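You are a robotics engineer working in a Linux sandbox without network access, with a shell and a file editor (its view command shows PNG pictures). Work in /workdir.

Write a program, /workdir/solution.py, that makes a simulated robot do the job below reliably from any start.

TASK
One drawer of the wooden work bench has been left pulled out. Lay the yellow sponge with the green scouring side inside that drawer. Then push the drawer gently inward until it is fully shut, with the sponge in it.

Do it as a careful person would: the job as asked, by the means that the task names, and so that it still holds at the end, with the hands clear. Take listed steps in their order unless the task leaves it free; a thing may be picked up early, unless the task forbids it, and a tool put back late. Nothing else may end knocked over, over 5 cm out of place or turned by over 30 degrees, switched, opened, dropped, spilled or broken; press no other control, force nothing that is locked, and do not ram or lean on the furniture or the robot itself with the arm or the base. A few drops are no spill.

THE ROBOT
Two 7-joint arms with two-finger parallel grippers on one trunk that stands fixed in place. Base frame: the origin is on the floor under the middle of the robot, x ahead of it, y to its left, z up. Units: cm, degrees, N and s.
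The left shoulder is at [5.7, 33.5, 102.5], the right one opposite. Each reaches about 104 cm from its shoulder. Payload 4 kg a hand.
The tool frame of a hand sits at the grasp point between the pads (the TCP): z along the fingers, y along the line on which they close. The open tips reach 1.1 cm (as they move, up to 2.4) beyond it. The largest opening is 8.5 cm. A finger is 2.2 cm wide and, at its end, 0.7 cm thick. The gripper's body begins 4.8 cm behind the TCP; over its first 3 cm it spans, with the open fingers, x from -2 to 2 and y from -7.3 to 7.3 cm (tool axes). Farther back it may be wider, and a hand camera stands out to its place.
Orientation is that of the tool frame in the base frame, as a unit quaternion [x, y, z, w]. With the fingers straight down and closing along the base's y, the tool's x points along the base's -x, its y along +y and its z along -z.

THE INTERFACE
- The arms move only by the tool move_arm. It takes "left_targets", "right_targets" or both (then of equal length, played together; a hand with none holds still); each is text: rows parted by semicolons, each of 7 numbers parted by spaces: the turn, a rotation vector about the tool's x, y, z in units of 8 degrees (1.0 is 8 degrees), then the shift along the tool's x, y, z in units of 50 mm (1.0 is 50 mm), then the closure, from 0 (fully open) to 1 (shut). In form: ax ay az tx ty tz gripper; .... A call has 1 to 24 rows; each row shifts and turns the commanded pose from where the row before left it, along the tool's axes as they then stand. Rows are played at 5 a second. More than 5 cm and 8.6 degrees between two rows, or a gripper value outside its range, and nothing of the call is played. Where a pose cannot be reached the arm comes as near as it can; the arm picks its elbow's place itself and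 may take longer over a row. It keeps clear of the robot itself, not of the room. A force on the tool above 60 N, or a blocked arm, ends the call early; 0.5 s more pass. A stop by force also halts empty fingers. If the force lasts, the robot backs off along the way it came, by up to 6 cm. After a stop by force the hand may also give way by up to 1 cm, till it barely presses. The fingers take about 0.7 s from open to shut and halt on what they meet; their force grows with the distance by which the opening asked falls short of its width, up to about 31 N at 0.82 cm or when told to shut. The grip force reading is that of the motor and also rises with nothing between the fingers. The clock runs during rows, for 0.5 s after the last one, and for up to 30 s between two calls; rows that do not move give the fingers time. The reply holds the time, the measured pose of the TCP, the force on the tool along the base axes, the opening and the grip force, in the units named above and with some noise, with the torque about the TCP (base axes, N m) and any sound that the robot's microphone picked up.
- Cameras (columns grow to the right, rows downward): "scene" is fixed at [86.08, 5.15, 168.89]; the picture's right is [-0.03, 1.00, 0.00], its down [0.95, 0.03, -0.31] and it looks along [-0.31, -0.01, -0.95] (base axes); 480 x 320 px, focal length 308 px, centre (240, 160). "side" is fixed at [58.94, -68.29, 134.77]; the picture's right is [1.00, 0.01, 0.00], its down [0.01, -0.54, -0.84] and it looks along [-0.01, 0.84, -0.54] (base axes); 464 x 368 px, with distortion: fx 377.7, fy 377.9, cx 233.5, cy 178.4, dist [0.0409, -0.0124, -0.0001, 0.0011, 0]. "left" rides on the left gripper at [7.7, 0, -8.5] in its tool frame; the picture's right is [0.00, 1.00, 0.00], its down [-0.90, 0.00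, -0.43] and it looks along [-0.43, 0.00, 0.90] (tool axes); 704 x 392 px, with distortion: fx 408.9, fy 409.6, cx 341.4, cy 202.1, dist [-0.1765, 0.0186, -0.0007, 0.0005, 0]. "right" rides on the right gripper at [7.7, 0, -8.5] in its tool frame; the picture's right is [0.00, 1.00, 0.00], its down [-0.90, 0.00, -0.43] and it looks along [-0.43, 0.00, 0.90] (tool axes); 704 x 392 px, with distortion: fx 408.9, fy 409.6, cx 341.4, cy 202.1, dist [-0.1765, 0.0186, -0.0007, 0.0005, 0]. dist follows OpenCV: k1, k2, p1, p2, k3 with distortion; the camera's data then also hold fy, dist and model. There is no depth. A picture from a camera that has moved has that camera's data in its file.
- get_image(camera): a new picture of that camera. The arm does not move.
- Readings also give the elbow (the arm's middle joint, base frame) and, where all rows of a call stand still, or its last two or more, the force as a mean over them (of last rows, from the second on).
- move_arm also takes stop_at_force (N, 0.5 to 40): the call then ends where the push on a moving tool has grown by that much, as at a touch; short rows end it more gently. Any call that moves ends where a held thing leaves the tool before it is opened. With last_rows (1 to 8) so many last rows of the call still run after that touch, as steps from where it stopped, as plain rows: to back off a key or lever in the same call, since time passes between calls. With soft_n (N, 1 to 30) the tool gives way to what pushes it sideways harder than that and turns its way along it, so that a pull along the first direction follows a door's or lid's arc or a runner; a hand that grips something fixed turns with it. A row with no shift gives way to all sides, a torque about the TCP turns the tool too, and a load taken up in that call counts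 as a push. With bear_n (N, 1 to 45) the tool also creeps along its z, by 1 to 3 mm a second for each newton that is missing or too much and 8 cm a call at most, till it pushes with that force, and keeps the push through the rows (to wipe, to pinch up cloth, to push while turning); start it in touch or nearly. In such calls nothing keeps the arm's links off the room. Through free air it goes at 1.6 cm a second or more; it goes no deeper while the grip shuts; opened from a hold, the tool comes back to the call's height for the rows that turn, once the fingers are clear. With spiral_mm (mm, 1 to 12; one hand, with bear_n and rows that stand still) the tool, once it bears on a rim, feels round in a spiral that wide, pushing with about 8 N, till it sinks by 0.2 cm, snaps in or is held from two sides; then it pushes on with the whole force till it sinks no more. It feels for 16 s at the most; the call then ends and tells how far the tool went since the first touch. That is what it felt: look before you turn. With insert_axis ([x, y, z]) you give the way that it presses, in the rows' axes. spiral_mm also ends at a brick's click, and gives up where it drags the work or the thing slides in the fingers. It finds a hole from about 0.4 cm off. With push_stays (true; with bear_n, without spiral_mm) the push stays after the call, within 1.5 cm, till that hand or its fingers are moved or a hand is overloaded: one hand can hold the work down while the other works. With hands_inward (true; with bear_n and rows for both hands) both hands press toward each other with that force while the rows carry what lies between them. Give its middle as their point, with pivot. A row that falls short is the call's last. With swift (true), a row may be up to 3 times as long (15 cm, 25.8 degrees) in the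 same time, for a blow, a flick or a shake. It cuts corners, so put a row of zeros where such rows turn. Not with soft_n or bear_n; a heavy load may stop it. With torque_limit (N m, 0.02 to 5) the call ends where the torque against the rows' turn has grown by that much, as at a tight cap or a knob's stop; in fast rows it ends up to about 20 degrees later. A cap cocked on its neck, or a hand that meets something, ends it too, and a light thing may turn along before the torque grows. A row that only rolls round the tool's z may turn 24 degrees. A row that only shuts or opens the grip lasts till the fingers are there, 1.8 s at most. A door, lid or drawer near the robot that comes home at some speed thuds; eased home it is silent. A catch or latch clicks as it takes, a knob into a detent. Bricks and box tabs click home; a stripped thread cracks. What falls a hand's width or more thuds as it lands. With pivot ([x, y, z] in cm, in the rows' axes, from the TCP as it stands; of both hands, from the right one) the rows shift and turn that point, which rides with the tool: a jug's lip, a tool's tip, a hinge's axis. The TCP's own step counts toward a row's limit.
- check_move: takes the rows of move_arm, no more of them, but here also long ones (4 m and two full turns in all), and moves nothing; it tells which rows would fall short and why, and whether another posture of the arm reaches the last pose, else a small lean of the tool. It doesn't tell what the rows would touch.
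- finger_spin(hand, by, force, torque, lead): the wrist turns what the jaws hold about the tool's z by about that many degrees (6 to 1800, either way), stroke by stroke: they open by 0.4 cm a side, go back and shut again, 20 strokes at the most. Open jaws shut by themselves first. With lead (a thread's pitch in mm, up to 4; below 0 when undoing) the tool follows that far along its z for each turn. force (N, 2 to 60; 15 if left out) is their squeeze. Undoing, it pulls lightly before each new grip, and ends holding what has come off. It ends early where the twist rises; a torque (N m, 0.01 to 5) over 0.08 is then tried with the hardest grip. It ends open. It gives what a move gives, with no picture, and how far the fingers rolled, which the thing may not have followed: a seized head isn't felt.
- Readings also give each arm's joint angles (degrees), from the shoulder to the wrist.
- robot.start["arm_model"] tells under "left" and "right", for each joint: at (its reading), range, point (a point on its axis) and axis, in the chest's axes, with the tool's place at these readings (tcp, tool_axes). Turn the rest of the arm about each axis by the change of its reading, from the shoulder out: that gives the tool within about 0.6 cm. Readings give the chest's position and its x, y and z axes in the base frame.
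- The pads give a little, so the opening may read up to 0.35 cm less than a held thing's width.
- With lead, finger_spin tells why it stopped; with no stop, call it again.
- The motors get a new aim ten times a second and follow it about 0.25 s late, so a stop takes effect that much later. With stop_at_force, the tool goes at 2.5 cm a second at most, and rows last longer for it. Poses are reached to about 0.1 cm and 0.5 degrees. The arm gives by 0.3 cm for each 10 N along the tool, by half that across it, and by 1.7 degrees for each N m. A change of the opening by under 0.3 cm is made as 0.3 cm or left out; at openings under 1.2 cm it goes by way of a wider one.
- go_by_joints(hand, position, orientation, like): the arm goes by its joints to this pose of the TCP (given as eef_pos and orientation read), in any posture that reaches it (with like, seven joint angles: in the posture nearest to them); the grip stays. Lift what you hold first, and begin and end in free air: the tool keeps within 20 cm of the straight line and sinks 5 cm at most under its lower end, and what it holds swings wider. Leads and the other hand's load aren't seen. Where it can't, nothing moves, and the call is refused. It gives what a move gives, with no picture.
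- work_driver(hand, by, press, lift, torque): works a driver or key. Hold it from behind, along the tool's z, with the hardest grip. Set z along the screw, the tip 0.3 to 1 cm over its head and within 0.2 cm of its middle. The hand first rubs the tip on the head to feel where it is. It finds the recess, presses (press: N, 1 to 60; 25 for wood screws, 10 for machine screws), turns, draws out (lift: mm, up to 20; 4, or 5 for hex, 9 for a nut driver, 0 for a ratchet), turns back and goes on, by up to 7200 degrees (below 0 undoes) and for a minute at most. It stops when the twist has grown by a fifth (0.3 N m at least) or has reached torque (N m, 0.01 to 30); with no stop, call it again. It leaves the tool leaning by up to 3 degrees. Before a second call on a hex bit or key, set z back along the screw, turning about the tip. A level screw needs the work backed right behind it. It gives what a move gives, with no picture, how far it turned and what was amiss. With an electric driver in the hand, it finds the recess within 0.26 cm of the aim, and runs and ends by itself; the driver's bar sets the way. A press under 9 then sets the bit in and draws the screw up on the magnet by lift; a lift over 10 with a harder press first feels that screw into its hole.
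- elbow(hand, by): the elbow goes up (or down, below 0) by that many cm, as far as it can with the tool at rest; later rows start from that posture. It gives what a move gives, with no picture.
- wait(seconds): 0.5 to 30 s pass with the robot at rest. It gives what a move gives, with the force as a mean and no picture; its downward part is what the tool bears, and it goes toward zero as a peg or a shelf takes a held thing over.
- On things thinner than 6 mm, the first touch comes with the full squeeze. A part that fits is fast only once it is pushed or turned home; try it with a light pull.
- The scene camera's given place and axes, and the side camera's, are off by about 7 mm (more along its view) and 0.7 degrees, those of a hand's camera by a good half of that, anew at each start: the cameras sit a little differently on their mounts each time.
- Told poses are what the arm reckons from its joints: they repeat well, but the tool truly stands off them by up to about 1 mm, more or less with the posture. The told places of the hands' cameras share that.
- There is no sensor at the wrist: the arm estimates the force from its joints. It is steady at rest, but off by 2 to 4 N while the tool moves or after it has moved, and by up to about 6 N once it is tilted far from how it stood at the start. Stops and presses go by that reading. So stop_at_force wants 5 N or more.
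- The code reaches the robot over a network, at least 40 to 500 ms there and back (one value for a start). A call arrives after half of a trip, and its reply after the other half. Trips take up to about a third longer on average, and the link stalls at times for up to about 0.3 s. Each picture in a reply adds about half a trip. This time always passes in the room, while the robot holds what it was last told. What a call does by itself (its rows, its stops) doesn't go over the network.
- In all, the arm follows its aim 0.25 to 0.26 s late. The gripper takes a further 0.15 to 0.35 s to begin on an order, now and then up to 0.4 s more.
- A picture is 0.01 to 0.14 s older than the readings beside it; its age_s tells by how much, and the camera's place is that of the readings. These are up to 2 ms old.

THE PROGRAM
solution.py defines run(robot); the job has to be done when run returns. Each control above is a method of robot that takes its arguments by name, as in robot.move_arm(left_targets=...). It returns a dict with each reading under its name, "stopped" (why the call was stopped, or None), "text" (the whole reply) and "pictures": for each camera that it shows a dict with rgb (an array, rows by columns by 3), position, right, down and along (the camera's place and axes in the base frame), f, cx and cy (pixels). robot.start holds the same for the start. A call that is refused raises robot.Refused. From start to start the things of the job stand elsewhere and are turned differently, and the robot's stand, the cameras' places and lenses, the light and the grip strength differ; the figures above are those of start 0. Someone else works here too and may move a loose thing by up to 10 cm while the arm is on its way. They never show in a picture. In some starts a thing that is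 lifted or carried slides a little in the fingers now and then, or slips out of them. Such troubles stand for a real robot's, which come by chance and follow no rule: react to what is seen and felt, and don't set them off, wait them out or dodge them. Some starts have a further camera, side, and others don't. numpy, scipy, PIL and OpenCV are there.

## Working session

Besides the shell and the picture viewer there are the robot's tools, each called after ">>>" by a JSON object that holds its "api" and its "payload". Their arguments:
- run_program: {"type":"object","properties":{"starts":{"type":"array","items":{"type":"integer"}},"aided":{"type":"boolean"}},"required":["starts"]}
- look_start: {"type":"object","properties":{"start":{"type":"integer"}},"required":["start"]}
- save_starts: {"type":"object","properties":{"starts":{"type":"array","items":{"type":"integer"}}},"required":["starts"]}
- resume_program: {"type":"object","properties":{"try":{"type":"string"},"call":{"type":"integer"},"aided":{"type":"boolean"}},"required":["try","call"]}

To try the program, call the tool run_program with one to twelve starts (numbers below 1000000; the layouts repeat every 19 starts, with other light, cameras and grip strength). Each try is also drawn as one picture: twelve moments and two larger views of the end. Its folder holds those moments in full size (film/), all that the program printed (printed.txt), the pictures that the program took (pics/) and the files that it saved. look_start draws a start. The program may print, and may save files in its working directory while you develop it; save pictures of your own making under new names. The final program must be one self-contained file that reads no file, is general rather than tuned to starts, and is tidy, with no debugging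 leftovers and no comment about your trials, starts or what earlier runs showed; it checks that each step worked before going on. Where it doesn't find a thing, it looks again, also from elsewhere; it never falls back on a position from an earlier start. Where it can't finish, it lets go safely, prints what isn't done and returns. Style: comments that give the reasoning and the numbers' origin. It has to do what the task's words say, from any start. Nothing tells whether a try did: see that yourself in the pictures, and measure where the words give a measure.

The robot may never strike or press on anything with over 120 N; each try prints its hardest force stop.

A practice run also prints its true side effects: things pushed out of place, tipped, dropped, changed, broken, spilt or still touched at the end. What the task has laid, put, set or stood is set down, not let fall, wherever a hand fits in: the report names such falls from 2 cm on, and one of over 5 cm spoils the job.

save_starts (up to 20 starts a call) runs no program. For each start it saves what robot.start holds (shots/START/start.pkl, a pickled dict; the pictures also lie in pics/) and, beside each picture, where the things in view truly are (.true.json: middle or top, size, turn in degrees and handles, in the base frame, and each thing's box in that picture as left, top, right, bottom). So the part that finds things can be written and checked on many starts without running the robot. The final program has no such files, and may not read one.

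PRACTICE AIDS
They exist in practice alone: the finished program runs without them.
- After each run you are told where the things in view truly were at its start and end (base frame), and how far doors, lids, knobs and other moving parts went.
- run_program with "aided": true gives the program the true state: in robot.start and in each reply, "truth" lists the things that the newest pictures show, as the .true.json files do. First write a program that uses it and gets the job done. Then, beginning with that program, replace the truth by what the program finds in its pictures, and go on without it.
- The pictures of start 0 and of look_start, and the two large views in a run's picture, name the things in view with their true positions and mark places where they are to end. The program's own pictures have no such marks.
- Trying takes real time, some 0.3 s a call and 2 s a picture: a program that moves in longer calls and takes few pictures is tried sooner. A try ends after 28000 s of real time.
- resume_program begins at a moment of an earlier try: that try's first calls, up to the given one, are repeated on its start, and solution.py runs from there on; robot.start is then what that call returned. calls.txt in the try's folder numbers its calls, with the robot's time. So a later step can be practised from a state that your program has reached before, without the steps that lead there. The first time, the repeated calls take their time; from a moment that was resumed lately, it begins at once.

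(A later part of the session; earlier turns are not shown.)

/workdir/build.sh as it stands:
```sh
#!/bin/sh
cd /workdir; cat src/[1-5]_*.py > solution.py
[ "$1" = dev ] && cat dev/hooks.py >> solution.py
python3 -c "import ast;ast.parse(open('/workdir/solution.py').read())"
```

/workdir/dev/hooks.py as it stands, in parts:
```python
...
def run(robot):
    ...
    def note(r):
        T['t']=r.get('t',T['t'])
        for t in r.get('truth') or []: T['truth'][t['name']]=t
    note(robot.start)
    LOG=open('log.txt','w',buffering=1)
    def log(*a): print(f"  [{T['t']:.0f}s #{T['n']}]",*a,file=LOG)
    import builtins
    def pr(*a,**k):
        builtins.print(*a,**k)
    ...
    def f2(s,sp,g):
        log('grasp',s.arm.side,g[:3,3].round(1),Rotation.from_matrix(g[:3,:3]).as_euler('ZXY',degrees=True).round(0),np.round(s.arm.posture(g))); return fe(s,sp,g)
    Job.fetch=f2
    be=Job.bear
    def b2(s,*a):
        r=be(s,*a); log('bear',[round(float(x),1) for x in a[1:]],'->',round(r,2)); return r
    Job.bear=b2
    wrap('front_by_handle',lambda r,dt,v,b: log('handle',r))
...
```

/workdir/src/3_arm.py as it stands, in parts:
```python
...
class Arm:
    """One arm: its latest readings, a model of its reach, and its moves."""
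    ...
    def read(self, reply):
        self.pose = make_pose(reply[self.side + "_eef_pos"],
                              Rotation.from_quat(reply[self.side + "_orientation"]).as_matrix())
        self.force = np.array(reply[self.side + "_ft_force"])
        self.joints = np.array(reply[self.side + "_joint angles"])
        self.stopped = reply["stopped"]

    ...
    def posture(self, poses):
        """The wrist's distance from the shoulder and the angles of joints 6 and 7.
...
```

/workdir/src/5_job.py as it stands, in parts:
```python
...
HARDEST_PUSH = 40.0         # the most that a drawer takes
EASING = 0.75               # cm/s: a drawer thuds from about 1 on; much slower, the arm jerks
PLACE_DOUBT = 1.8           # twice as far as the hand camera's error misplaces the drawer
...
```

>>> {"api": "run_program", "payload": {"starts": [9,101,102,103,104,105], "aided": true}}

```text
start 9: the program ran to its end; ended at 170 s after 71 calls; force stops 0; side effects: none; picture: runs/035_start9/film.png
truly, at the start (base frame, cm): sponge middle [84.2, 8.9, 79.6]; inside of the left bench drawer top [63.0, 21.0, 65.7], turned 0.0 degrees; left bench drawer middle [64.4, 21.0, 67.2], slid to 25.0 (shut 0.0, open 32.0)
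truly, at the end (base frame, cm): sponge middle [84.2, 21.8, 67.3]; left bench drawer middle [89.4, 21.0, 67.2], slid to -0.0 (shut 0.0, open 32.0)
truly, parts that move: left bench drawer slides from 0 (shut) to 320 (open) mm: 250 at the start, -0 to 250 on the way, -0 at the end; kitchen scale tare button slides from 0 (shut) to 2 (open) mm: -0 at the start, -0 to -0 on the way, -0 at the end
The drawer stands 25.5 cm out.
Sliding the sponge by 8 cm.
The sponge lies in the drawer.
The drawer is shut.

start 101: the program ran to its end; ended at 112 s after 51 calls; force stops 0; side effects: none; picture: runs/035_start101/film.png
truly, at the start (base frame, cm): sponge middle [73.0, 15.8, 79.6]; inside of the left bench drawer top [58.0, 21.0, 65.7], turned 0.0 degrees; left bench drawer middle [59.4, 21.0, 67.2], slid to 25.0 (shut 0.0, open 32.0)
truly, at the end (base frame, cm): sponge middle [78.8, 21.5, 67.3]; left bench drawer middle [84.4, 21.0, 67.2], slid to 0.0 (shut 0.0, open 32.0)
truly, parts that move: left bench drawer slides from 0 (shut) to 320 (open) mm: 250 at the start, -0 to 250 on the way, 0 at the end
The drawer stands 24.9 cm out.
The sponge lies in the drawer.
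  HEARD at 96s heard: thud
The drawer is shut.

start 102: the program ran to its end; ended at 159 s after 70 calls; force stops 0; side effects: none; picture: runs/035_start102/film.png
truly, at the start (base frame, cm): sponge middle [65.4, -54.4, 79.6]; inside of the left bench drawer top [48.8, -26.2, 65.7], turned -45.0 degrees; left bench drawer middle [49.8, -27.1, 67.2], slid to 25.0 (shut 0.0, open 32.0); gas can with the fir tree middle [62.9, -68.2, 87.5], turned -137.0 degrees; valve cap middle [72.9, -59.6, 97.0], turned -140.0 degrees; gas can with the chequered stripes middle [72.9, -59.6, 87.5], turned -140.0 degrees; gas can with the burner ring middle [73.6, -77.3, 87.5], turned -102.0 degrees; valve cap middle [81.9, -49.2, 97.0], turned -150.0 degrees; gas can with the hills middle [81.9, -49.2, 87.5], turned -150.0 degrees; gas can with the pot middle [82.4, -69.0, 87.5], turned -154.0 degrees
truly, at the end (base frame, cm): sponge middle [65.9, -38.7, 67.3]; left bench drawer middle [67.4, -44.8, 67.2], slid to -0.0 (shut 0.0, open 32.0)
truly, parts that move: left bench drawer slides from 0 (shut) to 320 (open) mm: 250 at the start, -0 to 250 on the way, -0 at the end
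The drawer stands 24.7 cm out.
Sliding the sponge by 8 cm.
The sponge lies in the drawer.
The drawer is shut.

start 103: the program ran to its end; ended at 113 s after 53 calls; force stops 0; side effects: none; picture: runs/035_start103/film.png
truly, at the start (base frame, cm): sponge middle [81.5, -28.5, 79.6]; inside of the left bench drawer top [63.0, 11.0, 65.7], turned 0.0 degrees; left bench drawer middle [64.4, 11.0, 67.2], slid to 25.0 (shut 0.0, open 32.0)
truly, at the end (base frame, cm): sponge middle [84.6, 11.8, 67.3]; left bench drawer middle [89.4, 11.0, 67.2], slid to -0.0 (shut 0.0, open 32.0)
truly, parts that move: left bench drawer slides from 0 (shut) to 320 (open) mm: 250 at the start, -0 to 250 on the way, -0 at the end; kitchen scale tare button slides from 0 (shut) to 2 (open) mm: -0 at the start, -0 to -0 on the way, -0 at the end; right bench drawer slides from 0 (shut) to 320 (open) mm: 0 at the start, 0 to 0 on the way, 0 at the end
The drawer stands 25.0 cm out.
The sponge lies in the drawer.
  HEARD at 99s heard: thud stops so far: 1
The drawer is shut.

start 104: the program ran to its end; ended at 155 s after 71 calls; force stops 0; side effects: none; picture: runs/035_start104/film.png
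truly, at the start (base frame, cm): sponge middle [84.2, 8.9, 79.6]; inside of the left bench drawer top [63.0, 21.0, 65.7], turned 0.0 degrees; left bench drawer middle [64.4, 21.0, 67.2], slid to 25.0 (shut 0.0, open 32.0)
truly, at the end (base frame, cm): sponge middle [84.2, 21.6, 67.3]; left bench drawer middle [89.4, 21.0, 67.2], slid to 0.0 (shut 0.0, open 32.0)
truly, parts that move: left bench drawer slides from 0 (shut) to 320 (open) mm: 250 at the start, -0 to 250 on the way, 0 at the end; kitchen scale tare button slides from 0 (shut) to 2 (open) mm: -0 at the start, -0 to -0 on the way, -0 at the end
The drawer stands 25.4 cm out.
Sliding the sponge by 8 cm.
The sponge lies in the drawer.
  HEARD at 142s heard: thud
The drawer is shut.

start 105: the program ran to its end; ended at 125 s after 57 calls; force stops 0; side effects: none; picture: runs/035_start105/film.png
truly, at the start (base frame, cm): sponge middle [69.4, -15.3, 79.6]; inside of the left bench drawer top [53.0, 11.0, 65.7], turned 0.0 degrees; left bench drawer middle [54.4, 11.0, 67.2], slid to 25.0 (shut 0.0, open 32.0)
truly, at the end (base frame, cm): sponge middle [73.6, 10.6, 67.3]; left bench drawer middle [79.4, 11.0, 67.2], slid to 0.0 (shut 0.0, open 32.0)
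truly, parts that move: left bench drawer slides from 0 (shut) to 320 (open) mm: 250 at the start, -0 to 250 on the way, 0 at the end; kitchen scale tare button slides from 0 (shut) to 2 (open) mm: -0 at the start, -0 to -0 on the way, -0 at the end; right bench drawer slides from 0 (shut) to 320 (open) mm: 0 at the start, 0 to 0 on the way, 0 at the end
The drawer stands 24.5 cm out.
The sponge lies in the drawer.
  HEARD at 106s heard: thud
The drawer is shut.
```

```bash
cd /workdir && for d in runs/035_*; do echo "== $d checks $(grep -c check: $d/log.txt)"; grep -E 'unwind|REFUSED' $d/log.txt; grep -B1 -E 'bear' $d/log.txt | grep -v '^--' | tail -10 | sed 's/q \[[^]]*\]//' | cut -c1-210; done; cat dev/x_thud.py dev/x_fine.py
```

```text
== runs/035_start101 checks 0
  [85s #41] r [47.19, 21.69, 68.82]  F [-18.1, 1.8, -2.4] w 0.0 32.8 
  [85s #41] bear [-11.3, 2.5, 40.0] -> -11.75
  [89s #42] r [54.48, 21.68, 68.79]  F [-17.4, 7.7, -7.0] w 0.0 33.0 
  [89s #42] bear [-3.7, 2.5, 40.0] -> -4.47
  [91s #43] r [58.14, 21.11, 68.77]  F [-17.1, 7.1, -7.1] w 0.0 35.0 
  [91s #43] bear [-0.5, 2.5, 40.0] -> -0.81
  [96s #44] r [61.1, 21.09, 68.75]  F [-1.9, 0.9, -0.4] w 0.0 34.3 stopped in row 24 (right hand): the force on the tool changed by as much as was asked; the heard: thud
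  [96s #44] bear [6.0, 0.8, 26.1] -> 2.13
  [102s #45] r [62.02, 21.66, 67.19]  F [-2.3, -0.8, 1.2] w 0.0 34.0 stopped in row 24 (right hand): the force on the tool changed by as much as was asked; the
  [102s #45] bear [6.0, 0.8, 29.1] -> 2.17
== runs/035_start102 checks 0
  [136s #60] r [47.52, -24.32, 69.21]  F [-4.0, 8.9, -0.8] w 0.0 25.6 
  [136s #60] bear [-2.3, 2.5, 40.0] -> -2.45
  [138s #61] r [48.86, -25.66, 69.23]  F [-4.2, 8.5, -3.5] w 0.0 25.5 
  [138s #61] bear [-0.5, 2.5, 40.0] -> -0.55
  [142s #62] r [50.54, -27.42, 69.25]  F [-1.9, 1.1, -1.4] w 0.0 26.4 stopped in row 18 (right hand): the force on the tool changed by as much as was asked; the
  [142s #62] bear [6.0, 0.8, 18.0] -> 1.89
  [146s #63] r [51.32, -27.98, 68.93]  F [-1.1, 1.5, -0.4] w 0.0 26.4 stopped in row 18 (right hand): the force on the tool changed by as much as was asked; the
  [146s #63] bear [6.0, 0.8, 21.0] -> 2.64
  [149s #64] r [51.42, -27.99, 68.8]  F [-0.4, 1.4, -2.5] w 0.0 26.7 stopped in row 12 (right hand): the force on the tool changed by as much as was asked; the
  [149s #64] bear [6.0, 0.8, 21.0] -> 2.64
== runs/035_start103 checks 0
  [85s #42] r [62.61, 11.68, 68.5]  F [-0.7, 0.3, -0.1] w 0.0 25.3 stopped in row 7 (right hand): the force on the tool changed by as much as was asked; the  stops so far: 1
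  [85s #42] bear [6.0, 0.8, 9.5] -> -1.08
  [87s #43] r [62.59, 11.69, 68.53]  F [-1.4, 1.1, -1.0] w 0.0 25.1 stopped in row 7 (right hand): the force on the tool changed by as much as was asked; the  stops so far: 1
  [87s #43] bear [6.0, 0.8, 12.5] -> -1.08
  [89s #44] r [62.6, 11.66, 68.53]  F [-0.9, 0.4, -1.8] w 0.0 25.3 stopped in row 6 (right hand): the force on the tool changed by as much as was asked; the  stops so far: 1
  [89s #44] bear [6.0, 0.8, 12.5] -> -1.08
  [99s #46] r [66.68, 11.94, 67.8]  F [-3.3, -1.1, -0.3] w 0.0 24.9 stopped in row 18 (right hand): the force on the tool changed by as much as was asked; the heard: thud stops so far: 1
  [99s #46] bear [6.0, 0.8, 18.5] -> 2.6
  [104s #47] r [66.96, 12.12, 67.24]  F [-1.4, -0.8, 0.2] w 0.0 24.7 stopped in row 20 (right hand): the force on the tool changed by as much as was asked; the stops so far: 1
  [104s #47] bear [6.0, 0.8, 24.5] -> 2.57
== runs/035_start104 checks 0
  [131s #61] l [53.06, 21.4, 69.43]  F [-13.7, 3.1, -1.6] w 0.0 29.7 
  [131s #61] bear [-11.1, 2.5, 40.0] -> -11.12
  [135s #62] l [60.95, 21.33, 69.15]  F [-14.0, 3.0, -2.0] w 0.0 30.1 
  [135s #62] bear [-3.1, 2.5, 40.0] -> -3.22
  [137s #63] l [63.68, 21.33, 69.14]  F [-12.8, 2.3, 0.1] w 0.0 29.9 
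  [137s #63] bear [-0.5, 2.5, 40.0] -> -0.48
  [142s #64] l [65.99, 21.32, 69.14]  F [-1.4, 2.0, -1.7] w 0.0 32.5 stopped in row 20 (left hand): the force on the tool changed by as much as was asked; the  heard: thud
  [142s #64] bear [6.0, 0.8, 21.8] -> 1.82
  [145s #65] l [66.4, 21.2, 68.41]  F [-2.2, 1.5, 2.4] w 0.0 30.1 stopped in row 14 (left hand): the force on the tool changed by as much as was asked; the 
  [145s #65] bear [6.0, 0.8, 24.8] -> 1.8
== runs/035_start105 checks 8
  [94s #46] r [42.44, 10.65, 69.18]  F [-13.9, 5.4, 0.0] w 0.0 25.2 
  [94s #46] bear [-10.7, 2.5, 40.0] -> -10.95
  [99s #47] r [50.16, 10.62, 69.09]  F [-13.5, 6.1, -4.0] w 0.0 25.2 
  [99s #47] bear [-3.0, 2.5, 40.0] -> -3.21
  [101s #48] r [52.71, 10.45, 69.13]  F [-13.2, 5.5, -1.3] w 0.0 25.1 
  [101s #48] bear [-0.5, 2.5, 40.0] -> -0.63
  [109s #50] r [56.02, 10.35, 69.15]  F [0.0, 0.2, -0.3] w 0.0 28.4 stopped in row 6 (right hand): the force on the tool changed by as much as was asked; the 
  [109s #50] bear [6.0, 0.8, 22.2] -> 2.68
  [113s #51] r [56.48, 10.64, 68.31]  F [-1.6, 2.2, 1.1] w 0.0 28.1 stopped in row 18 (right hand): the force on the tool changed by as much as was asked; the
  [113s #51] bear [6.0, 0.8, 25.2] -> 2.66
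== runs/035_start9 checks 0
  [52s #19] unwind [  0.  16.  41. 111. -12.  79. -95.] -> [-4.9, -6.7, 14.9, 110.2, 1.5, 76.2, -120.4] [30.34, 42.48, 105.87]
  [144s #61] l [53.08, 21.75, 69.42]  F [-12.2, 2.4, 0.9] w 0.0 20.5 
  [144s #61] bear [-11.3, 2.5, 40.0] -> -11.37
  [148s #62] l [61.07, 21.71, 69.18]  F [-11.8, 1.5, 1.5] w 0.0 20.0 
  [148s #62] bear [-3.4, 2.5, 40.0] -> -3.33
  [150s #63] l [63.8, 21.71, 69.14]  F [-12.5, 3.6, 0.2] w 0.0 20.1 
  [150s #63] bear [-0.5, 2.5, 40.0] -> -0.62
  [155s #64] l [66.06, 21.71, 69.17]  F [-2.0, 1.3, 1.6] w 0.0 22.7 stopped in row 20 (left hand): the force on the tool changed by as much as was asked; the 
  [155s #64] bear [6.0, 0.8, 21.5] -> 1.64
  [158s #65] l [66.49, 21.55, 68.38]  F [-1.7, 1.4, 1.2] w 0.0 23.0 stopped in row 15 (left hand): the force on the tool changed by as much as was asked; the 
  [158s #65] bear [6.0, 0.8, 24.5] -> 1.62
import numpy as np
from scipy.spatial.transform import Rotation
STEP=0.06; N=12
def run(robot):
    r=robot.start
    SIDE='left' if r['left_grip_width']<1 else 'right'
    R=Rotation.from_quat(r[SIDE+'_orientation'])
    def go(dx,n,**kw):
        t=R.inv().apply([dx,0,0])/5
        r=robot.move_arm(**{SIDE+'_targets':'; '.join(f'0 0 0 {t[0]:.5f} {t[1]:.5f} {t[2]:.5f} 1' for _ in range(n))},**kw)
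        print(r[SIDE+'_eef_pos'],r[SIDE+'_ft_force'],(r['stopped'] or '')[:50],*[l for l in r['text'].split('\n') if 'heard' in l])
        return r
    drag=-r[SIDE+'_ft_force'][0]
    for k in range(9):
        r=go(STEP,N)
        if -r[SIDE+'_ft_force'][0]>drag+7: break
import numpy as np
from scipy.spatial.transform import Rotation
STEP=0.06; N=12
def run(robot):
    r=robot.start
    SIDE='left' if r['left_grip_width']<1 else 'right'
    R=Rotation.from_quat(r[SIDE+'_orientation'])
    def go(dx,n,**kw):
        t=R.inv().apply([dx,0,0])/5
        r=robot.move_arm(**{SIDE+'_targets':'; '.join(f'0 0 0 {t[0]:.5f} {t[1]:.5f} {t[2]:.5f} 1' for _ in range(n))},**kw)
        print(f"{r[SIDE+'_eef_pos'][0]:.2f}/{-r[SIDE+'_ft_force'][0]:.0f}"+('S' if r['stopped'] else '')+('THUD' if 'heard' in r['text'] else ''),end=' ')
        return r
    go(0.2,8); print()
    for k in range(50): go(0.03,1)
    print(); go(-0.3,12); go(0.2,2); print()
    for k in range(25): go(0.03,1)
```

```bash
cd /workdir && cat dev/x_dither.py; for d in runs/01[4-9]* runs/02[0-4]*; do echo "== $d"; head -c 1500 $d/printed.txt; done 2>/dev/null | cut -c1-700 | head -120; grep -n "" runs/035_start104/calls.txt | tail -14 | cut -c1-200
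```

```text
import numpy as np
from scipy.spatial.transform import Rotation
STEP=0.06; N=12; ROCK=1.4
def run(robot):
    r=robot.start
    SIDE='left' if r['left_grip_width']<1 else 'right'
    R=Rotation.from_quat(r[SIDE+'_orientation'])
    def go(dx,n,**kw):
        t=R.inv().apply([dx,0,0])/5
        r=robot.move_arm(**{SIDE+'_targets':'; '.join(f'0 0 {ROCK/8*(-1)**k:.5f} {t[0]:.5f} {t[1]:.5f} {t[2]:.5f} 1' for k in range(n))},**kw)
        print(r[SIDE+'_eef_pos'],r[SIDE+'_ft_force'],(r['stopped'] or '')[:50],*[l for l in r['text'].split('\n') if 'heard' in l])
        return r
    drag=-r[SIDE+'_ft_force'][0]
    for k in range(9):
        r=go(STEP,N)
        if -r[SIDE+'_ft_force'][0]>drag+7: break
== runs/014_start2
[59.15, 10.97, 68.99] [-15.9, 0.0, -8.9] 
[59.77, 10.98, 68.98] [-15.0, -0.5, -9.0] 
[60.54, 10.98, 68.98] [-15.4, -0.7, -9.4] 
[61.05, 10.99, 69.0] [-17.4, 0.1, -7.1]  heard: thud
[61.05, 10.99, 69.01] [-31.3, 3.7, -0.2] 
== runs/015_start16
[59.06, 11.87, 69.14] [-9.0, -0.3, 0.8] 
[59.78, 11.87, 69.11] [-7.9, -1.3, 1.5] 
[60.5, 11.86, 69.13] [-6.6, 0.2, 0.9] 
[60.99, 11.85, 69.12] [-10.4, -0.4, 0.6] 
[61.08, 11.8, 68.97] [-19.9, 1.1, 0.2] 
== runs/016_start10
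[53.77, 11.54, 69.08] [-15.4, 5.6, -8.5] 
[54.52, 11.5, 69.04] [-14.7, 6.0, -7.4] 
[55.22, 11.52, 69.07] [-15.6, 6.1, -8.5] 
[55.95, 11.51, 69.07] [-16.5, 6.0, -7.7]  heard: thud
[56.03, 11.52, 69.09] [-24.8, 2.3, -5.7] 
== runs/017_start15
[64.83, 16.01, 69.02] [-8.8, 5.6, -0.6] 
[65.56, 16.02, 69.0] [-10.8, 7.3, -0.9] 
[66.13, 16.01, 69.01] [-13.7, 4.5, -0.1]  heard: thud
[66.22, 16.02, 68.79] [-23.4, 0.3, 0.7] 
== runs/018_start2
[61.13, 10.92, 68.84] [-34.3, 2.4, 0.7]  heard: thud
== runs/019_start16
[61.16, 11.81, 68.87] [-25.8, 0.4, 2.9]  heard: thud
== runs/020_start10
[56.02, 11.51, 69.1] [-32.3, 0.6, -0.9]  heard: thud
== runs/021_start15
[66.82, 15.91, 67.72] [-1.0, 0.9, 1.3] stopped in row 13 (right hand): the arm was blocke heard: thud
== runs/022_start14
[56.25, 10.16, 68.77] [-30.3, 0.1, 0.3]  heard: thud
== runs/023_start2
59.95/16 
60.00/15 60.06/15 60.06/14 60.14/16 60.15/15 60.24/16 60.25/16 60.25/16 60.35/16 60.36/16 60.36/16 60.46/15 60.47/15 60.47/15 60.48/15 60.59/16 60.60/16 60.61/16 60.74/16 60.74/16 60.75/16 60.75/16 60.85/16 60.86/16 60.86/16 60.87/16 61.04/16THUD 61.04/17 61.04/17 61.04/17 61.04/19 61.04/20 61.04/20 61.04/20 61.04/21 61.04/22 61.04/22 61.04/22 61.04/24 61.04/24 61.04/24 61.04/26 61.04/26 61.04/27 61.04/27 61.04/28 61.04/28 61.04/29 61.04/29 61.04/31 
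59.79/-0 60.08/-0 
60.10/-0 60.21/-0 60.18/-0 60.21/0 60.22/2 60.23/2 60.23/2 60.23/2 60.26/5 60.26/4 60.27/5 60.27/5 60.27/5 60.27/6 60.29/7 60.30/7 60.30/7 60.32/7 60.32/7 60.32/7 60.33/9 60.34/9 60.34/9 60.34/9 60.35/11 == runs/024_start15
65.75/9 
65.75/9 65.79/9 65.79/9 65.88/9 65.88/9 65.92/9 65.92/9 66.06/9THUD 66.07/8 66.06/8 66.09/9 66.11/10 66.11/10 66.11/10 66.11/10 66.11/12 66.11/12 66.11/12 66.11/12 66.11/14 66.11/14 66.11/14 66.11/16 66.11/16 66.11/16 66.11/18 66.11/18 66.11/17 66.11/17 66.11/19 66.11/19 66.11/19 66.11/20 66.12/20 66.12/20 66.13/21 66.15/21 66.16/21 66.17/21 66.18/21 66.19/22 66.21/21 66.22/21 66.22/22 66.22/21 66.24/21 66.28/22 66.30/22 66.31/22 66.35/22 
64.97/-0 65.27/2 
65.27/3 65.27/4 65.27/4 65.27/4 65.27/4 65.27/6 65.27/6 65.27/6 65.27/7 65.27/7 65.27/7 65.28/8 65.28/8 65.28/8 65.27/10 65.27/10 65.27/10 65.27/10 65.28/11 65.28/11 65.28/11 65.28/13 65.28/13 65.28/12 65.28/14 
58:58 122.6 s move_arm
59:59 123.5 s move_arm
60:60 127.3 s move_arm
61:61 131.2 s move_arm
62:62 135.1 s move_arm
63:63 136.9 s move_arm
64:64 141.7 s move_arm
65:65 145.2 s move_arm
66:66 148.1 s move_arm
67:67 149.8 s move_arm
68:68 152.0 s move_arm
69:69 152.2 s check_move
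70:70 154.9 s move_arm
71:71 155.0 s get_image
```

```bash
cd /workdir && for d in runs/02[5-9]* runs/03[0-4]*; do echo "== $d"; head -c 1500 $d/printed.txt; done 2>/dev/null | cut -c1-300; ls runs/025_start2; cat runs/025_start2/calls.txt | tail -8;  cat runs/030_start2/calls.txt | tail -8
```

```text
== runs/025_start2
[59.2, 10.96, 69.0] [-15.6, 0.1, -8.5] 
[59.89, 10.97, 68.99] [-14.9, 1.1, -7.0] 
[60.56, 10.97, 69.0] [-14.9, 0.0, -9.5] 
[61.02, 10.97, 68.99] [-19.1, 1.2, -7.6] 
[61.03, 10.96, 69.0] [-31.2, 2.6, -1.6] 
== runs/026_start16
[59.07, 11.85, 69.14] [-6.4, -0.1, 1.7] 
[59.84, 11.85, 69.14] [-5.9, -0.8, 1.9] 
[60.5, 11.85, 69.13] [-7.2, -1.3, -0.1] 
[60.97, 11.85, 69.14] [-12.2, -1.1, 0.3]  heard: thud
[61.09, 11.82, 68.94] [-21.0, 1.1, 1.2] 
== runs/027_start10
[53.86, 11.46, 69.12] [-16.8, 5.4, -7.3] 
[54.53, 11.42, 69.14] [-15.7, 5.2, -7.0] 
[55.28, 11.39, 69.13] [-17.8, 7.3, -7.8] 
[55.99, 11.37, 69.15] [-14.9, 4.1, -7.6]  heard: thud
[56.0, 11.37, 69.14] [-29.0, 1.9, -2.7] 
== runs/028_start15
[64.95, 15.91, 69.03] [-9.0, 5.7, -1.0] 
[65.65, 15.89, 69.02] [-10.0, 6.9, 0.0] 
[66.11, 15.89, 69.03] [-13.7, 3.5, 0.4] 
[66.28, 15.91, 68.71] [-20.5, -0.6, 1.5] 
== runs/029_start14
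[54.02, 10.15, 69.11] [-14.4, -1.6, -0.8] 
[54.7, 10.16, 69.11] [-16.0, -1.3, -0.2] 
[55.37, 10.15, 69.1] [-15.1, -1.5, -0.1] 
[56.06, 10.16, 69.1] [-14.2, -0.9, 0.0]  heard: thud
[56.17, 10.15, 68.88] [-24.3, 0.7, 1.1] 
== runs/030_start2
[59.44, 10.97, 68.99] [-15.8, -2.2, -10.2] 
[61.01, 10.98, 69.0] [-1.4, -0.7, -0.7] stopped in row 18 (left hand): the force on the to
== runs/031_start16
[59.3, 11.87, 69.14] [-9.0, -1.3, -0.8] 
[60.97, 11.85, 69.13] [-0.5, -0.1, 1.3] stopped in row 17 (left hand): the force on the to
== runs/032_start10
[54.07, 11.5, 69.1] [-15.6, 6.3, -9.2] 
[56.0, 11.44, 69.06] [0.7, 0.2, -2.2] stopped in row 21 (right hand): the force on the t
== runs/033_start15
[65.16, 16.01, 69.02] [-8.4, 5.9, -0.1] 
[66.1, 15.95, 69.03] [-0.7, 1.6, 0.2] stopped in row 13 (right hand): the force on the t heard: thud
== runs/034_start14
[54.36, 10.15, 69.12] [-14.8, 0.8, 1.3] 
[56.02, 10.16, 69.11] [-1.3, -1.3, -1.2] stopped in row 19 (left hand): the force on the to heard: thud
calls.txt
film
film.png
printed.txt
solution.py
37 79.1 s move_arm
38 83.2 s move_arm
39 85.4 s move_arm
40 88.7 s move_arm
41 92.0 s move_arm
42 95.3 s move_arm
43 98.5 s move_arm
44 101.8 s move_arm
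34 69.8 s move_arm
35 70.9 s move_arm
36 75.1 s move_arm
37 79.1 s move_arm
38 83.2 s move_arm
39 85.4 s move_arm
40 87.1 s move_arm
41 91.5 s move_arm
```

```bash
cd /workdir && cat > dev/x_side.py <<'E'
import numpy as np
from scipy.spatial.transform import Rotation
def run(robot):
    r=robot.start
    SIDE='left' if r['left_grip_width']<1 else 'right'
    R=Rotation.from_quat(r[SIDE+'_orientation'])
    z=R.apply([0,0,1]); inward=np.array([z[0],z[1],0]); inward/=np.linalg.norm(inward)
    a=np.radians(45*round(np.degrees(np.arctan2(inward[1],inward[0]))/45)); inward=np.array([np.cos(a),np.sin(a),0]); left=np.array([-np.sin(a),np.cos(a),0])
    def go(dx,dy,n,**kw):
        t=R.inv().apply(dx*inward+dy*left)/5
        r=robot.move_arm(**{SIDE+'_targets':'; '.join(f'0 0 0 {t[0]:.5f} {t[1]:.5f} {t[2]:.5f} 1' for _ in range(n))},**kw)
        print(r[SIDE+'_eef_pos'],r[SIDE+'_ft_force'],(r['stopped'] or '')[:50],*[l for l in r['text'].split('\n') if 'heard' in l])
        return r
    drag=-np.dot(r[SIDE+'_ft_force'],inward)
    go(0.05,0.22,20)
    for k in range(6):
        r=go(0.05,-0.22 if k%2==0 else 0.22,24 if k else 24)
        if -np.dot(r[SIDE+'_ft_force'],inward)>drag+7: break
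E
cp dev/x_side.py solution.py
```

```text
(no output)
```

>>> {"api": "resume_program", "payload": {"try": "035_start101", "call": 43, "aided": true}}

```text
start 101: the program ran to its end; ended at 129 s after 7 calls; force stops 0; side effects: drawer left is still touched; picture: runs/036_start101/film.png
truly, at the start (base frame, cm): sponge middle [73.0, 15.8, 79.6]; inside of the left bench drawer top [58.0, 21.0, 65.7], turned 0.0 degrees; left bench drawer middle [59.4, 21.0, 67.2], slid to 25.0 (shut 0.0, open 32.0)
truly, at the end (base frame, cm): sponge middle [78.8, 21.5, 67.3]; left bench drawer middle [84.4, 21.0, 67.2], slid to -0.0 (shut 0.0, open 32.0); gas can with the hills middle [97.7, 31.1, 87.5], turned -104.0 degrees; gas can with the chequered stripes middle [98.7, 17.4, 87.5], turned -95.0 degrees
truly, parts that move: left bench drawer slides from 0 (shut) to 320 (open) mm: 250 at the start, -0 to 250 on the way, -0 at the end
[59.69, 23.86, 67.52] [0.1, -0.6, 0.7] stopped in row 20 (right hand): the arm was blocke
[59.84, 19.15, 67.13] [-10.0, 7.3, 0.8] 
[61.18, 23.56, 66.84] [-15.1, -8.9, 0.3] 
[61.63, 19.48, 67.11] [-15.4, 10.8, -2.1] 
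[62.74, 23.19, 64.99] [-19.9, -8.7, 2.3]  heard: thud
[62.79, 19.04, 64.85] [-3.2, 1.0, -0.1] stopped in row 24 (right hand): the arm was blocke
[63.5, 24.09, 63.39] [-9.2, -6.2, -1.6]
```

>>> {"api": "resume_program", "payload": {"try": "035_start104", "call": 63, "aided": true}}

```text
start 104: the program ran to its end; ended at 158 s after 4 calls; force stops 0; side effects: drawer left is still touched; picture: runs/037_start104/film.png
truly, at the start (base frame, cm): sponge middle [84.2, 8.9, 79.6]; inside of the left bench drawer top [63.0, 21.0, 65.7], turned 0.0 degrees; left bench drawer middle [64.4, 21.0, 67.2], slid to 25.0 (shut 0.0, open 32.0)
truly, at the end (base frame, cm): sponge middle [84.2, 21.6, 67.3]; left bench drawer middle [89.4, 21.0, 67.2], slid to -0.0 (shut 0.0, open 32.0); gas can with the hills middle [102.7, 25.2, 87.5], turned -104.0 degrees; gas can with the chequered stripes middle [103.7, 11.5, 87.5], turned -95.0 degrees
truly, parts that move: left bench drawer slides from 0 (shut) to 320 (open) mm: 250 at the start, -0 to 250 on the way, -0 at the end; kitchen scale tare button slides from 0 (shut) to 2 (open) mm: -0 at the start, -0 to -0 on the way, -0 at the end
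[64.32, 24.87, 69.08] [-11.8, -5.7, -2.2] 
[65.9, 20.85, 68.99] [-12.3, 7.5, -7.3] 
[66.24, 24.4, 68.78] [-19.5, -10.3, -3.3] 
[66.92, 21.08, 67.47] [-25.3, 15.0, -4.4]
```

>>> {"api": "resume_program", "payload": {"try": "035_start105", "call": 48, "aided": true}}

```text
start 105: the program ran to its end; ended at 123 s after 4 calls; force stops 0; side effects: drawer left is still touched; picture: runs/038_start105/film.png
truly, at the start (base frame, cm): sponge middle [69.4, -15.3, 79.6]; inside of the left bench drawer top [53.0, 11.0, 65.7], turned 0.0 degrees; left bench drawer middle [54.4, 11.0, 67.2], slid to 25.0 (shut 0.0, open 32.0)
truly, at the end (base frame, cm): sponge middle [73.6, 10.6, 67.3]; left bench drawer middle [79.4, 11.0, 67.2], slid to -0.0 (shut 0.0, open 32.0); gas can with the hills middle [92.7, 7.6, 87.5], turned -104.0 degrees; gas can with the chequered stripes middle [93.7, -6.1, 87.5], turned -95.0 degrees
truly, parts that move: left bench drawer slides from 0 (shut) to 320 (open) mm: 250 at the start, -0 to 250 on the way, -0 at the end; kitchen scale tare button slides from 0 (shut) to 2 (open) mm: -0 at the start, -0 to -0 on the way, -0 at the end; right bench drawer slides from 0 (shut) to 320 (open) mm: 0 at the start, 0 to 0 on the way, 0 at the end
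[54.03, 13.76, 69.03] [-12.2, -4.1, -2.7] 
[54.78, 9.65, 69.11] [-13.4, 6.7, 0.7] 
[56.19, 13.72, 68.88] [-13.2, -3.0, -1.0] 
[56.28, 9.97, 68.69] [-21.0, 8.5, -4.0]
```

```bash
cd /workdir && cat > dev/x_soft.py <<'E'
import numpy as np
from scipy.spatial.transform import Rotation
def run(robot):
    r=robot.start
    SIDE='left' if r['left_grip_width']<1 else 'right'
    R=Rotation.from_quat(r[SIDE+'_orientation'])
    def go(dx,n,**kw):
        t=R.inv().apply([dx,0,0])/5
        r=robot.move_arm(**{SIDE+'_targets':'; '.join(f'0 0 0 {t[0]:.5f} {t[1]:.5f} {t[2]:.5f} 1' for _ in range(n))},**kw)
        print(f"{r[SIDE+'_eef_pos'][0]:.2f}/{-r[SIDE+'_ft_force'][0]:.0f}"+('S' if r['stopped'] else '')+('THUD' if 'heard' in r['text'] else ''),end=' ')
        return r
    for k in range(16): go(0.03,1,soft_n=30)
    print()
    ax=R.inv().apply([1,0,0]).tolist()
    drag=-r[SIDE+'_ft_force'][0]
    for k in range(8):
        try: r=go(0.0,8,bear_n=drag+3,insert_axis=ax)
        except robot.Refused as e: print(e); break
    print(r['text'])
E
cp dev/x_soft.py solution.py
```

```text
(no output)
```

>>> {"api": "resume_program", "payload": {"try": "035_start104", "call": 63, "aided": true}}

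```text
start 104: the program ran to its end; ended at 169 s after 24 calls; force stops 0; side effects: drawer left is still touched; picture: runs/039_start104/film.png
truly, at the start (base frame, cm): sponge middle [84.2, 8.9, 79.6]; inside of the left bench drawer top [63.0, 21.0, 65.7], turned 0.0 degrees; left bench drawer middle [64.4, 21.0, 67.2], slid to 25.0 (shut 0.0, open 32.0)
truly, at the end (base frame, cm): left bench drawer middle [89.3, 21.0, 67.2], slid to 0.06 (shut 0.0, open 32.0); gas can with the hills middle [102.7, 25.2, 87.5], turned -104.0 degrees
truly, parts that move: left bench drawer slides from 0 (shut) to 320 (open) mm: 250 at the start, 0.6 to 250 on the way, 0.6 at the end
63.67/12 63.67/13 63.68/13 63.68/13 63.85/13 63.86/13 63.86/13 63.86/13 63.97/13 63.97/13 63.97/13 63.98/12 64.13/12 64.13/12 64.14/12 64.14/12 
64.84/14 65.27/14 65.58/14 65.91/14THUD 65.92/16 65.93/15 65.94/15 65.95/16 t: 168.9
left_eef_pos: [65.95, 21.32, 69.13]
left_orientation: [0.005, 0.965, 0.0, 0.261]
left_ft_force: [-15.6, 3.7, -0.7]
left_mean force: [-15.69, 3.66, -0.72]
left_torque: [-0.24, -0.31, -0.03]
left_grip_width: 0.0
left_grasp_force: 30.2
left_joint angles: [-11.5, 67.2, -41.7, 102.4, 116.6, 40.4, 72.9]
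left_elbow: [43.69, 41.3, 119.19]
right_eef_pos: [30.13, -42.43, 106.0]
right_orientation: [-0.498, 0.867, 0.0, 0.003]
right_ft_force: [-0.2, -0.3, -1.0]
right_mean force: [-0.23, -0.3, -0.98]
right_torque: [0.09, -0.14, 0.12]
right_grip_width: 8.53
right_grasp_force: 0.0
right_joint angles: [15.2, -8.8, 31.7, 110.8, 4.5, 76.5, -105.1]
right_elbow: [0.3, -35.2, 144.09]
left joints allow a turn about the tool's z of: [180.0, -300.0]
chest position: [0.0, -0.0, 102.48]
chest axes: [[1.0, 0.0, 0.0002], [0.0, 1.0, -0.0001], [-0.0002, 0.0001, 1.0]]
```

>>> {"api": "resume_program", "payload": {"try": "035_start105", "call": 48, "aided": true}}

```text
start 105: the program ran to its end; ended at 140 s after 24 calls; force stops 0; side effects: drawer left is still touched; picture: runs/040_start105/film.png
truly, at the start (base frame, cm): sponge middle [69.4, -15.3, 79.6]; inside of the left bench drawer top [53.0, 11.0, 65.7], turned 0.0 degrees; left bench drawer middle [54.4, 11.0, 67.2], slid to 25.0 (shut 0.0, open 32.0)
truly, at the end (base frame, cm): sponge middle [73.6, 10.6, 67.3]; left bench drawer middle [79.4, 11.0, 67.2], slid to -0.0 (shut 0.0, open 32.0); gas can with the hills middle [92.7, 7.6, 87.5], turned -104.0 degrees; gas can with the chequered stripes middle [93.7, -6.1, 87.5], turned -95.0 degrees
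truly, parts that move: left bench drawer slides from 0 (shut) to 320 (open) mm: 250 at the start, -0 to 250 on the way, -0 at the end
52.71/13 52.80/13 52.81/13 52.81/13 52.88/13 52.88/13 52.89/13 52.94/13 52.95/13 53.00/13 53.00/13 53.02/13 53.03/13 53.03/12 53.05/13 53.18/13 
53.89/13 54.69/13 55.33/13 55.95/14THUD 56.02/16 56.02/16 56.02/15 56.02/16 t: 139.4
left_eef_pos: [29.88, 42.53, 106.06]
left_orientation: [-0.34, 0.94, -0.001, -0.001]
left_ft_force: [0.7, 0.3, 0.4]
left_mean force: [0.7, 0.39, 0.47]
left_torque: [0.06, 0.12, 0.05]
left_grip_width: 8.52
left_grasp_force: 0.2
left_joint angles: [-44.5, -6.5, -19.3, 109.5, -2.4, 76.7, 166.0]
left_elbow: [2.0, 29.91, 144.3]
right_eef_pos: [56.02, 10.37, 69.13]
right_orientation: [0.004, 0.967, -0.002, 0.256]
right_ft_force: [-16.2, 5.3, -3.0]
right_mean force: [-16.25, 5.24, -3.03]
right_torque: [-0.19, 0.39, -0.01]
right_grip_width: 0.0
right_grasp_force: 25.2
right_joint angles: [42.6, 64.4, -15.7, 81.2, 73.4, 37.3, 70.5]
right_elbow: [34.2, -7.8, 120.8]
right joints allow a turn about the tool's z of: [350.0, -100.0]
chest position: [-0.0, 0.0, 102.49]
chest axes: [[1.0, 0.0, 0.0001], [0.0, 1.0, -0.0001], [-0.0001, 0.0001, 1.0]]
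```

```bash
cd /workdir && python3 - <<'E'
p='dev/hooks.py'; s=open(p).read()
s=s.replace('''        for t in r.get('truth') or []: T['truth'][t['name']]=t
''','''        for t in r.get('truth') or []:
            o=T['truth'].get(t['name']); T['truth'][t['name']]=t
            if o and 'centre' in t and 'centre' in o and 'drawer' not in t['name'] and 'valve' not in t['name']:
                d=np.linalg.norm(np.subtract(t['centre'],o['centre']))
                if d>0.6 and not (t['name']=='sponge' and T.get('busy')): print(f"  MOVED {t['name']} {o['centre']} -> {t['centre']} at {T['t']:.0f}s")
''')
s=s.replace('''np.round(s.arm.posture(g))); return fe(s,sp,g)''','''np.round(s.arm.posture(g))); return fe(s,sp,g)
    so=Arm.set_opening
    def s2(s,o):
        if o<8: T['busy']=True
        return so(s,o)
    Arm.set_opening=s2''')
open(p,'w').write(s)
p='src/5_job.py'; s=open(p).read()
s=s.replace("EASING = 0.75               # cm/s: a drawer thuds from about 1 on; much slower, the arm jerks","EASING = 0.8                # cm/s; under 0.1 cm a row the arm would move in jerks")
open(p,'w').write(s)
E
./build.sh dev
```

```text
(no output)
```

>>> {"api": "run_program", "payload": {"starts": [1000,2001,3002,4003,5004,6005,7006,8007,9008,10009,11010,12011], "aided": true}}

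```text
start 1000: the program ran to its end; ended at 128 s after 90 calls; force stops 0; side effects: none; picture: runs/041_start1000/film.png
truly, at the start (base frame, cm): sponge middle [68.1, -14.4, 79.6]; inside of the left bench drawer top [58.0, 16.0, 65.7], turned 0.0 degrees; left bench drawer middle [59.4, 16.0, 67.2], slid to 25.0 (shut 0.0, open 32.0)
truly, at the end (base frame, cm): sponge middle [79.5, 11.7, 67.3]; left bench drawer middle [84.4, 16.0, 67.2], slid to -0.0 (shut 0.0, open 32.0)
truly, parts that move: left bench drawer slides from 0 (shut) to 320 (open) mm: 250 at the start, -0 to 250 on the way, -0 at the end; right bench drawer slides from 0 (shut) to 320 (open) mm: 0 at the start, 0 to 0 on the way, 0 at the end
The drawer stands 25.5 cm out.
The sponge lies in the drawer.
The drawer is shut.

start 2001: the program ran to its end; ended at 126 s after 49 calls; force stops 0; side effects: none; picture: runs/041_start2001/film.png
truly, at the start (base frame, cm): sponge middle [73.0, 15.8, 79.6]; inside of the left bench drawer top [58.0, 21.0, 65.7], turned 0.0 degrees; left bench drawer middle [59.4, 21.0, 67.2], slid to 25.0 (shut 0.0, open 32.0)
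truly, at the end (base frame, cm): sponge middle [79.4, 21.5, 67.3]; left bench drawer middle [84.4, 21.0, 67.2], slid to 0.0 (shut 0.0, open 32.0)
truly, parts that move: left bench drawer slides from 0 (shut) to 320 (open) mm: 250 at the start, -0 to 250 on the way, 0 at the end
The drawer stands 24.9 cm out.
The sponge lies in the drawer.
The drawer is shut.

start 3002: the program ran to its end; ended at 177 s after 73 calls; force stops 0; side effects: none; picture: runs/041_start3002/film.png
truly, at the start (base frame, cm): sponge middle [89.8, -5.6, 79.6]; inside of the left bench drawer top [63.0, 1.0, 65.7], turned 0.0 degrees; left bench drawer middle [64.4, 1.0, 67.2], slid to 25.0 (shut 0.0, open 32.0)
truly, at the end (base frame, cm): sponge middle [84.1, 1.8, 67.3]; left bench drawer middle [89.4, 1.0, 67.2], slid to -0.0 (shut 0.0, open 32.0)
truly, parts that move: left bench drawer slides from 0 (shut) to 320 (open) mm: 250 at the start, -0 to 250 on the way, -0 at the end; kitchen scale tare button slides from 0 (shut) to 2 (open) mm: -0 at the start, -0 to -0 on the way, -0 at the end
The drawer stands 25.3 cm out.
Sliding the sponge by 12 cm.
The sponge lies in the drawer.
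  HEARD at 162s heard: thud
The drawer is shut.

start 4003: the program ran to its end; ended at 107 s after 49 calls; force stops 0; side effects: none; picture: runs/041_start4003/film.png
truly, at the start (base frame, cm): sponge middle [80.5, 4.0, 79.6]; inside of the left bench drawer top [63.0, 16.0, 65.7], turned 0.0 degrees; left bench drawer middle [64.4, 16.0, 67.2], slid to 25.0 (shut 0.0, open 32.0)
truly, at the end (base frame, cm): sponge middle [85.7, 17.0, 67.3]; left bench drawer middle [89.4, 16.0, 67.2], slid to -0.0 (shut 0.0, open 32.0)
truly, parts that move: left bench drawer slides from 0 (shut) to 320 (open) mm: 250 at the start, -0 to 250 on the way, -0 at the end
The drawer stands 25.2 cm out.
The sponge lies in the drawer.
The drawer is shut.

start 5004: the program ran to its end; ended at 246 s after 117 calls; force stops 0; side effects: none; picture: runs/041_start5004/film.png
truly, at the start (base frame, cm): sponge middle [65.4, -54.3, 79.6]; inside of the left bench drawer top [48.8, -26.1, 65.7], turned -45.0 degrees; left bench drawer middle [49.8, -27.1, 67.2], slid to 25.0 (shut 0.0, open 32.0); gas can with the fir tree middle [63.0, -68.1, 87.5], turned -137.0 degrees; valve cap middle [72.9, -59.6, 97.0], turned -140.0 degrees; gas can with the chequered stripes middle [72.9, -59.6, 87.5], turned -140.0 degrees; valve cap middle [73.6, -77.3, 97.0], turned -102.0 degrees; valve cap middle [81.9, -49.2, 97.0], turned -149.0 degrees
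truly, at the end (base frame, cm): sponge middle [58.0, -51.6, 79.6]; inside of the left bench drawer top [48.8, -26.1, 65.7], turned -45.0 degrees; left bench drawer middle [49.8, -27.1, 67.2], slid to 25.0 (shut 0.0, open 32.0)
truly, parts that move: left bench drawer slides from 0 (shut) to 320 (open) mm: 250 at the start, 250 to 250 on the way, 250 at the end
The drawer stands 25.5 cm out.
Sliding the sponge by 8 cm.
The sponge is no longer where it was.
The sponge is no longer where it was.
The sponge is no longer where it was.
The sponge is no longer where it was.
The sponge is no longer where it was.
The sponge is no longer where it was.
The sponge is no longer where it was.
The sponge is no longer where it was.
The sponge is no longer where it was.
The sponge is no longer where it was.
The sponge is no longer where it was.
Not done: lay the sponge in it, shut the drawer (the sponge could not be laid in the drawer).

start 6005: the program ran to its end; ended at 120 s after 61 calls; force stops 0; side effects: none; picture: runs/041_start6005/film.png
truly, at the start (base frame, cm): sponge middle [80.0, 19.0, 79.6]; inside of the left bench drawer top [53.0, 21.0, 65.7], turned 0.0 degrees; left bench drawer middle [54.4, 21.0, 67.2], slid to 25.0 (shut 0.0, open 32.0)
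truly, at the end (base frame, cm): sponge middle [75.2, 20.7, 67.3]; left bench drawer middle [79.4, 21.0, 67.2], slid to 0.0 (shut 0.0, open 32.0)
truly, parts that move: left bench drawer slides from 0 (shut) to 320 (open) mm: 250 at the start, -0 to 250 on the way, 0 at the end
The drawer stands 24.9 cm out.
The sponge lies in the drawer.
The drawer is shut.

start 7006: the program ran to its end; ended at 142 s after 62 calls; force stops 0; side effects: none; picture: runs/041_start7006/film.png
truly, at the start (base frame, cm): sponge middle [82.3, -7.3, 79.6]; inside of the left bench drawer top [53.0, 11.0, 65.7], turned 0.0 degrees; left bench drawer middle [54.4, 11.0, 67.2], slid to 25.0 (shut 0.0, open 32.0)
truly, at the end (base frame, cm): sponge middle [75.0, 8.8, 67.3]; left bench drawer middle [79.4, 11.0, 67.2], slid to -0.0 (shut 0.0, open 32.0)
truly, parts that move: left bench drawer slides from 0 (shut) to 320 (open) mm: 250 at the start, -0 to 250 on the way, -0 at the end; kitchen scale tare button slides from 0 (shut) to 2 (open) mm: -0 at the start, -0 to -0 on the way, -0 at the end
The drawer stands 25.1 cm out.
The sponge lies in the drawer.
  HEARD at 128s heard: thud
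The drawer is shut.

start 8007: the program ran to its end; ended at 116 s after 51 calls; force stops 0; side effects: none; picture: runs/041_start8007/film.png
truly, at the start (base frame, cm): sponge middle [81.5, -28.5, 79.6]; inside of the left bench drawer top [63.0, 11.0, 65.7], turned 0.0 degrees; left bench drawer middle [64.4, 11.0, 67.2], slid to 25.0 (shut 0.0, open 32.0)
truly, at the end (base frame, cm): sponge middle [85.1, 11.8, 67.3]; left bench drawer middle [89.4, 11.0, 67.2], slid to 0.0 (shut 0.0, open 32.0)
truly, parts that move: left bench drawer slides from 0 (shut) to 320 (open) mm: 250 at the start, -0 to 250 on the way, 0 at the end; kitchen scale tare button slides from 0 (shut) to 2 (open) mm: -0 at the start, -0 to -0 on the way, -0 at the end; right bench drawer slides from 0 (shut) to 320 (open) mm: 0 at the start, 0 to 0 on the way, 0 at the end
The drawer stands 25.4 cm out.
The sponge lies in the drawer.
  HEARD at 102s heard: thud
The drawer is shut.

start 9008: the program ran to its end; ended at 124 s after 50 calls; force stops 0; side effects: none; picture: runs/041_start9008/film.png
truly, at the start (base frame, cm): sponge middle [75.7, 6.6, 79.6]; inside of the left bench drawer top [58.0, 11.0, 65.7], turned 0.0 degrees; left bench drawer middle [59.4, 11.0, 67.2], slid to 25.0 (shut 0.0, open 32.0)
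truly, at the end (base frame, cm): sponge middle [77.2, 11.8, 67.3]; left bench drawer middle [84.4, 11.0, 67.2], slid to -0.0 (shut 0.0, open 32.0)
truly, parts that move: left bench drawer slides from 0 (shut) to 320 (open) mm: 250 at the start, -0 to 250 on the way, -0 at the end
The drawer stands 24.8 cm out.
The sponge lies in the drawer.
The drawer is shut.

start 10009: the program ran to its end; ended at 168 s after 104 calls; force stops 0; side effects: none; picture: runs/041_start10009/film.png
truly, at the start (base frame, cm): sponge middle [88.4, -28.2, 79.6]; inside of the left bench drawer top [63.0, 16.0, 65.7], turned 0.0 degrees; left bench drawer middle [64.4, 16.0, 67.2], slid to 25.0 (shut 0.0, open 32.0)
truly, at the end (base frame, cm): sponge middle [85.5, 16.4, 67.3]; left bench drawer middle [89.4, 16.0, 67.2], slid to -0.0 (shut 0.0, open 32.0)
truly, parts that move: left bench drawer slides from 0 (shut) to 320 (open) mm: 250 at the start, -0 to 250 on the way, -0 at the end; kitchen scale tare button slides from 0 (shut) to 2 (open) mm: -0 at the start, -0 to -0 on the way, -0 at the end; right bench drawer slides from 0 (shut) to 320 (open) mm: 0 at the start, 0 to 0 on the way, 0 at the end
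The drawer stands 25.1 cm out.
The sponge lies in the drawer.
  HEARD at 154s heard: thud
The drawer is shut.

start 11010: the program ran to its end; ended at 176 s after 73 calls; force stops 0; side effects: none; picture: runs/041_start11010/film.png
truly, at the start (base frame, cm): sponge middle [84.2, 8.9, 79.6]; inside of the left bench drawer top [63.0, 21.0, 65.7], turned 0.0 degrees; left bench drawer middle [64.4, 21.0, 67.2], slid to 25.0 (shut 0.0, open 32.0)
truly, at the end (base frame, cm): sponge middle [85.9, 21.4, 67.3]; left bench drawer middle [89.4, 21.0, 67.2], slid to 0.0 (shut 0.0, open 32.0)
truly, parts that move: left bench drawer slides from 0 (shut) to 320 (open) mm: 250 at the start, -0 to 250 on the way, 0 at the end; kitchen scale tare button slides from 0 (shut) to 2 (open) mm: -0 at the start, -0 to -0 on the way, -0 at the end
The drawer stands 25.0 cm out.
Sliding the sponge by 8 cm.
The sponge lies in the drawer.
The drawer is shut.

start 12011: the program ran to its end; ended at 108 s after 47 calls; force stops 0; side effects: none; picture: runs/041_start12011/film.png
truly, at the start (base frame, cm): sponge middle [73.6, 9.8, 79.6]; inside of the left bench drawer top [58.0, 16.0, 65.7], turned 0.0 degrees; left bench drawer middle [59.4, 16.0, 67.2], slid to 25.0 (shut 0.0, open 32.0)
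truly, at the end (base frame, cm): sponge middle [78.9, 17.4, 67.3]; left bench drawer middle [84.4, 16.0, 67.2], slid to -0.0 (shut 0.0, open 32.0)
truly, parts that move: left bench drawer slides from 0 (shut) to 320 (open) mm: 250 at the start, -0 to 250 on the way, -0 at the end
The drawer stands 25.3 cm out.
The sponge lies in the drawer.
  HEARD at 93s heard: thud
The drawer is shut.
```

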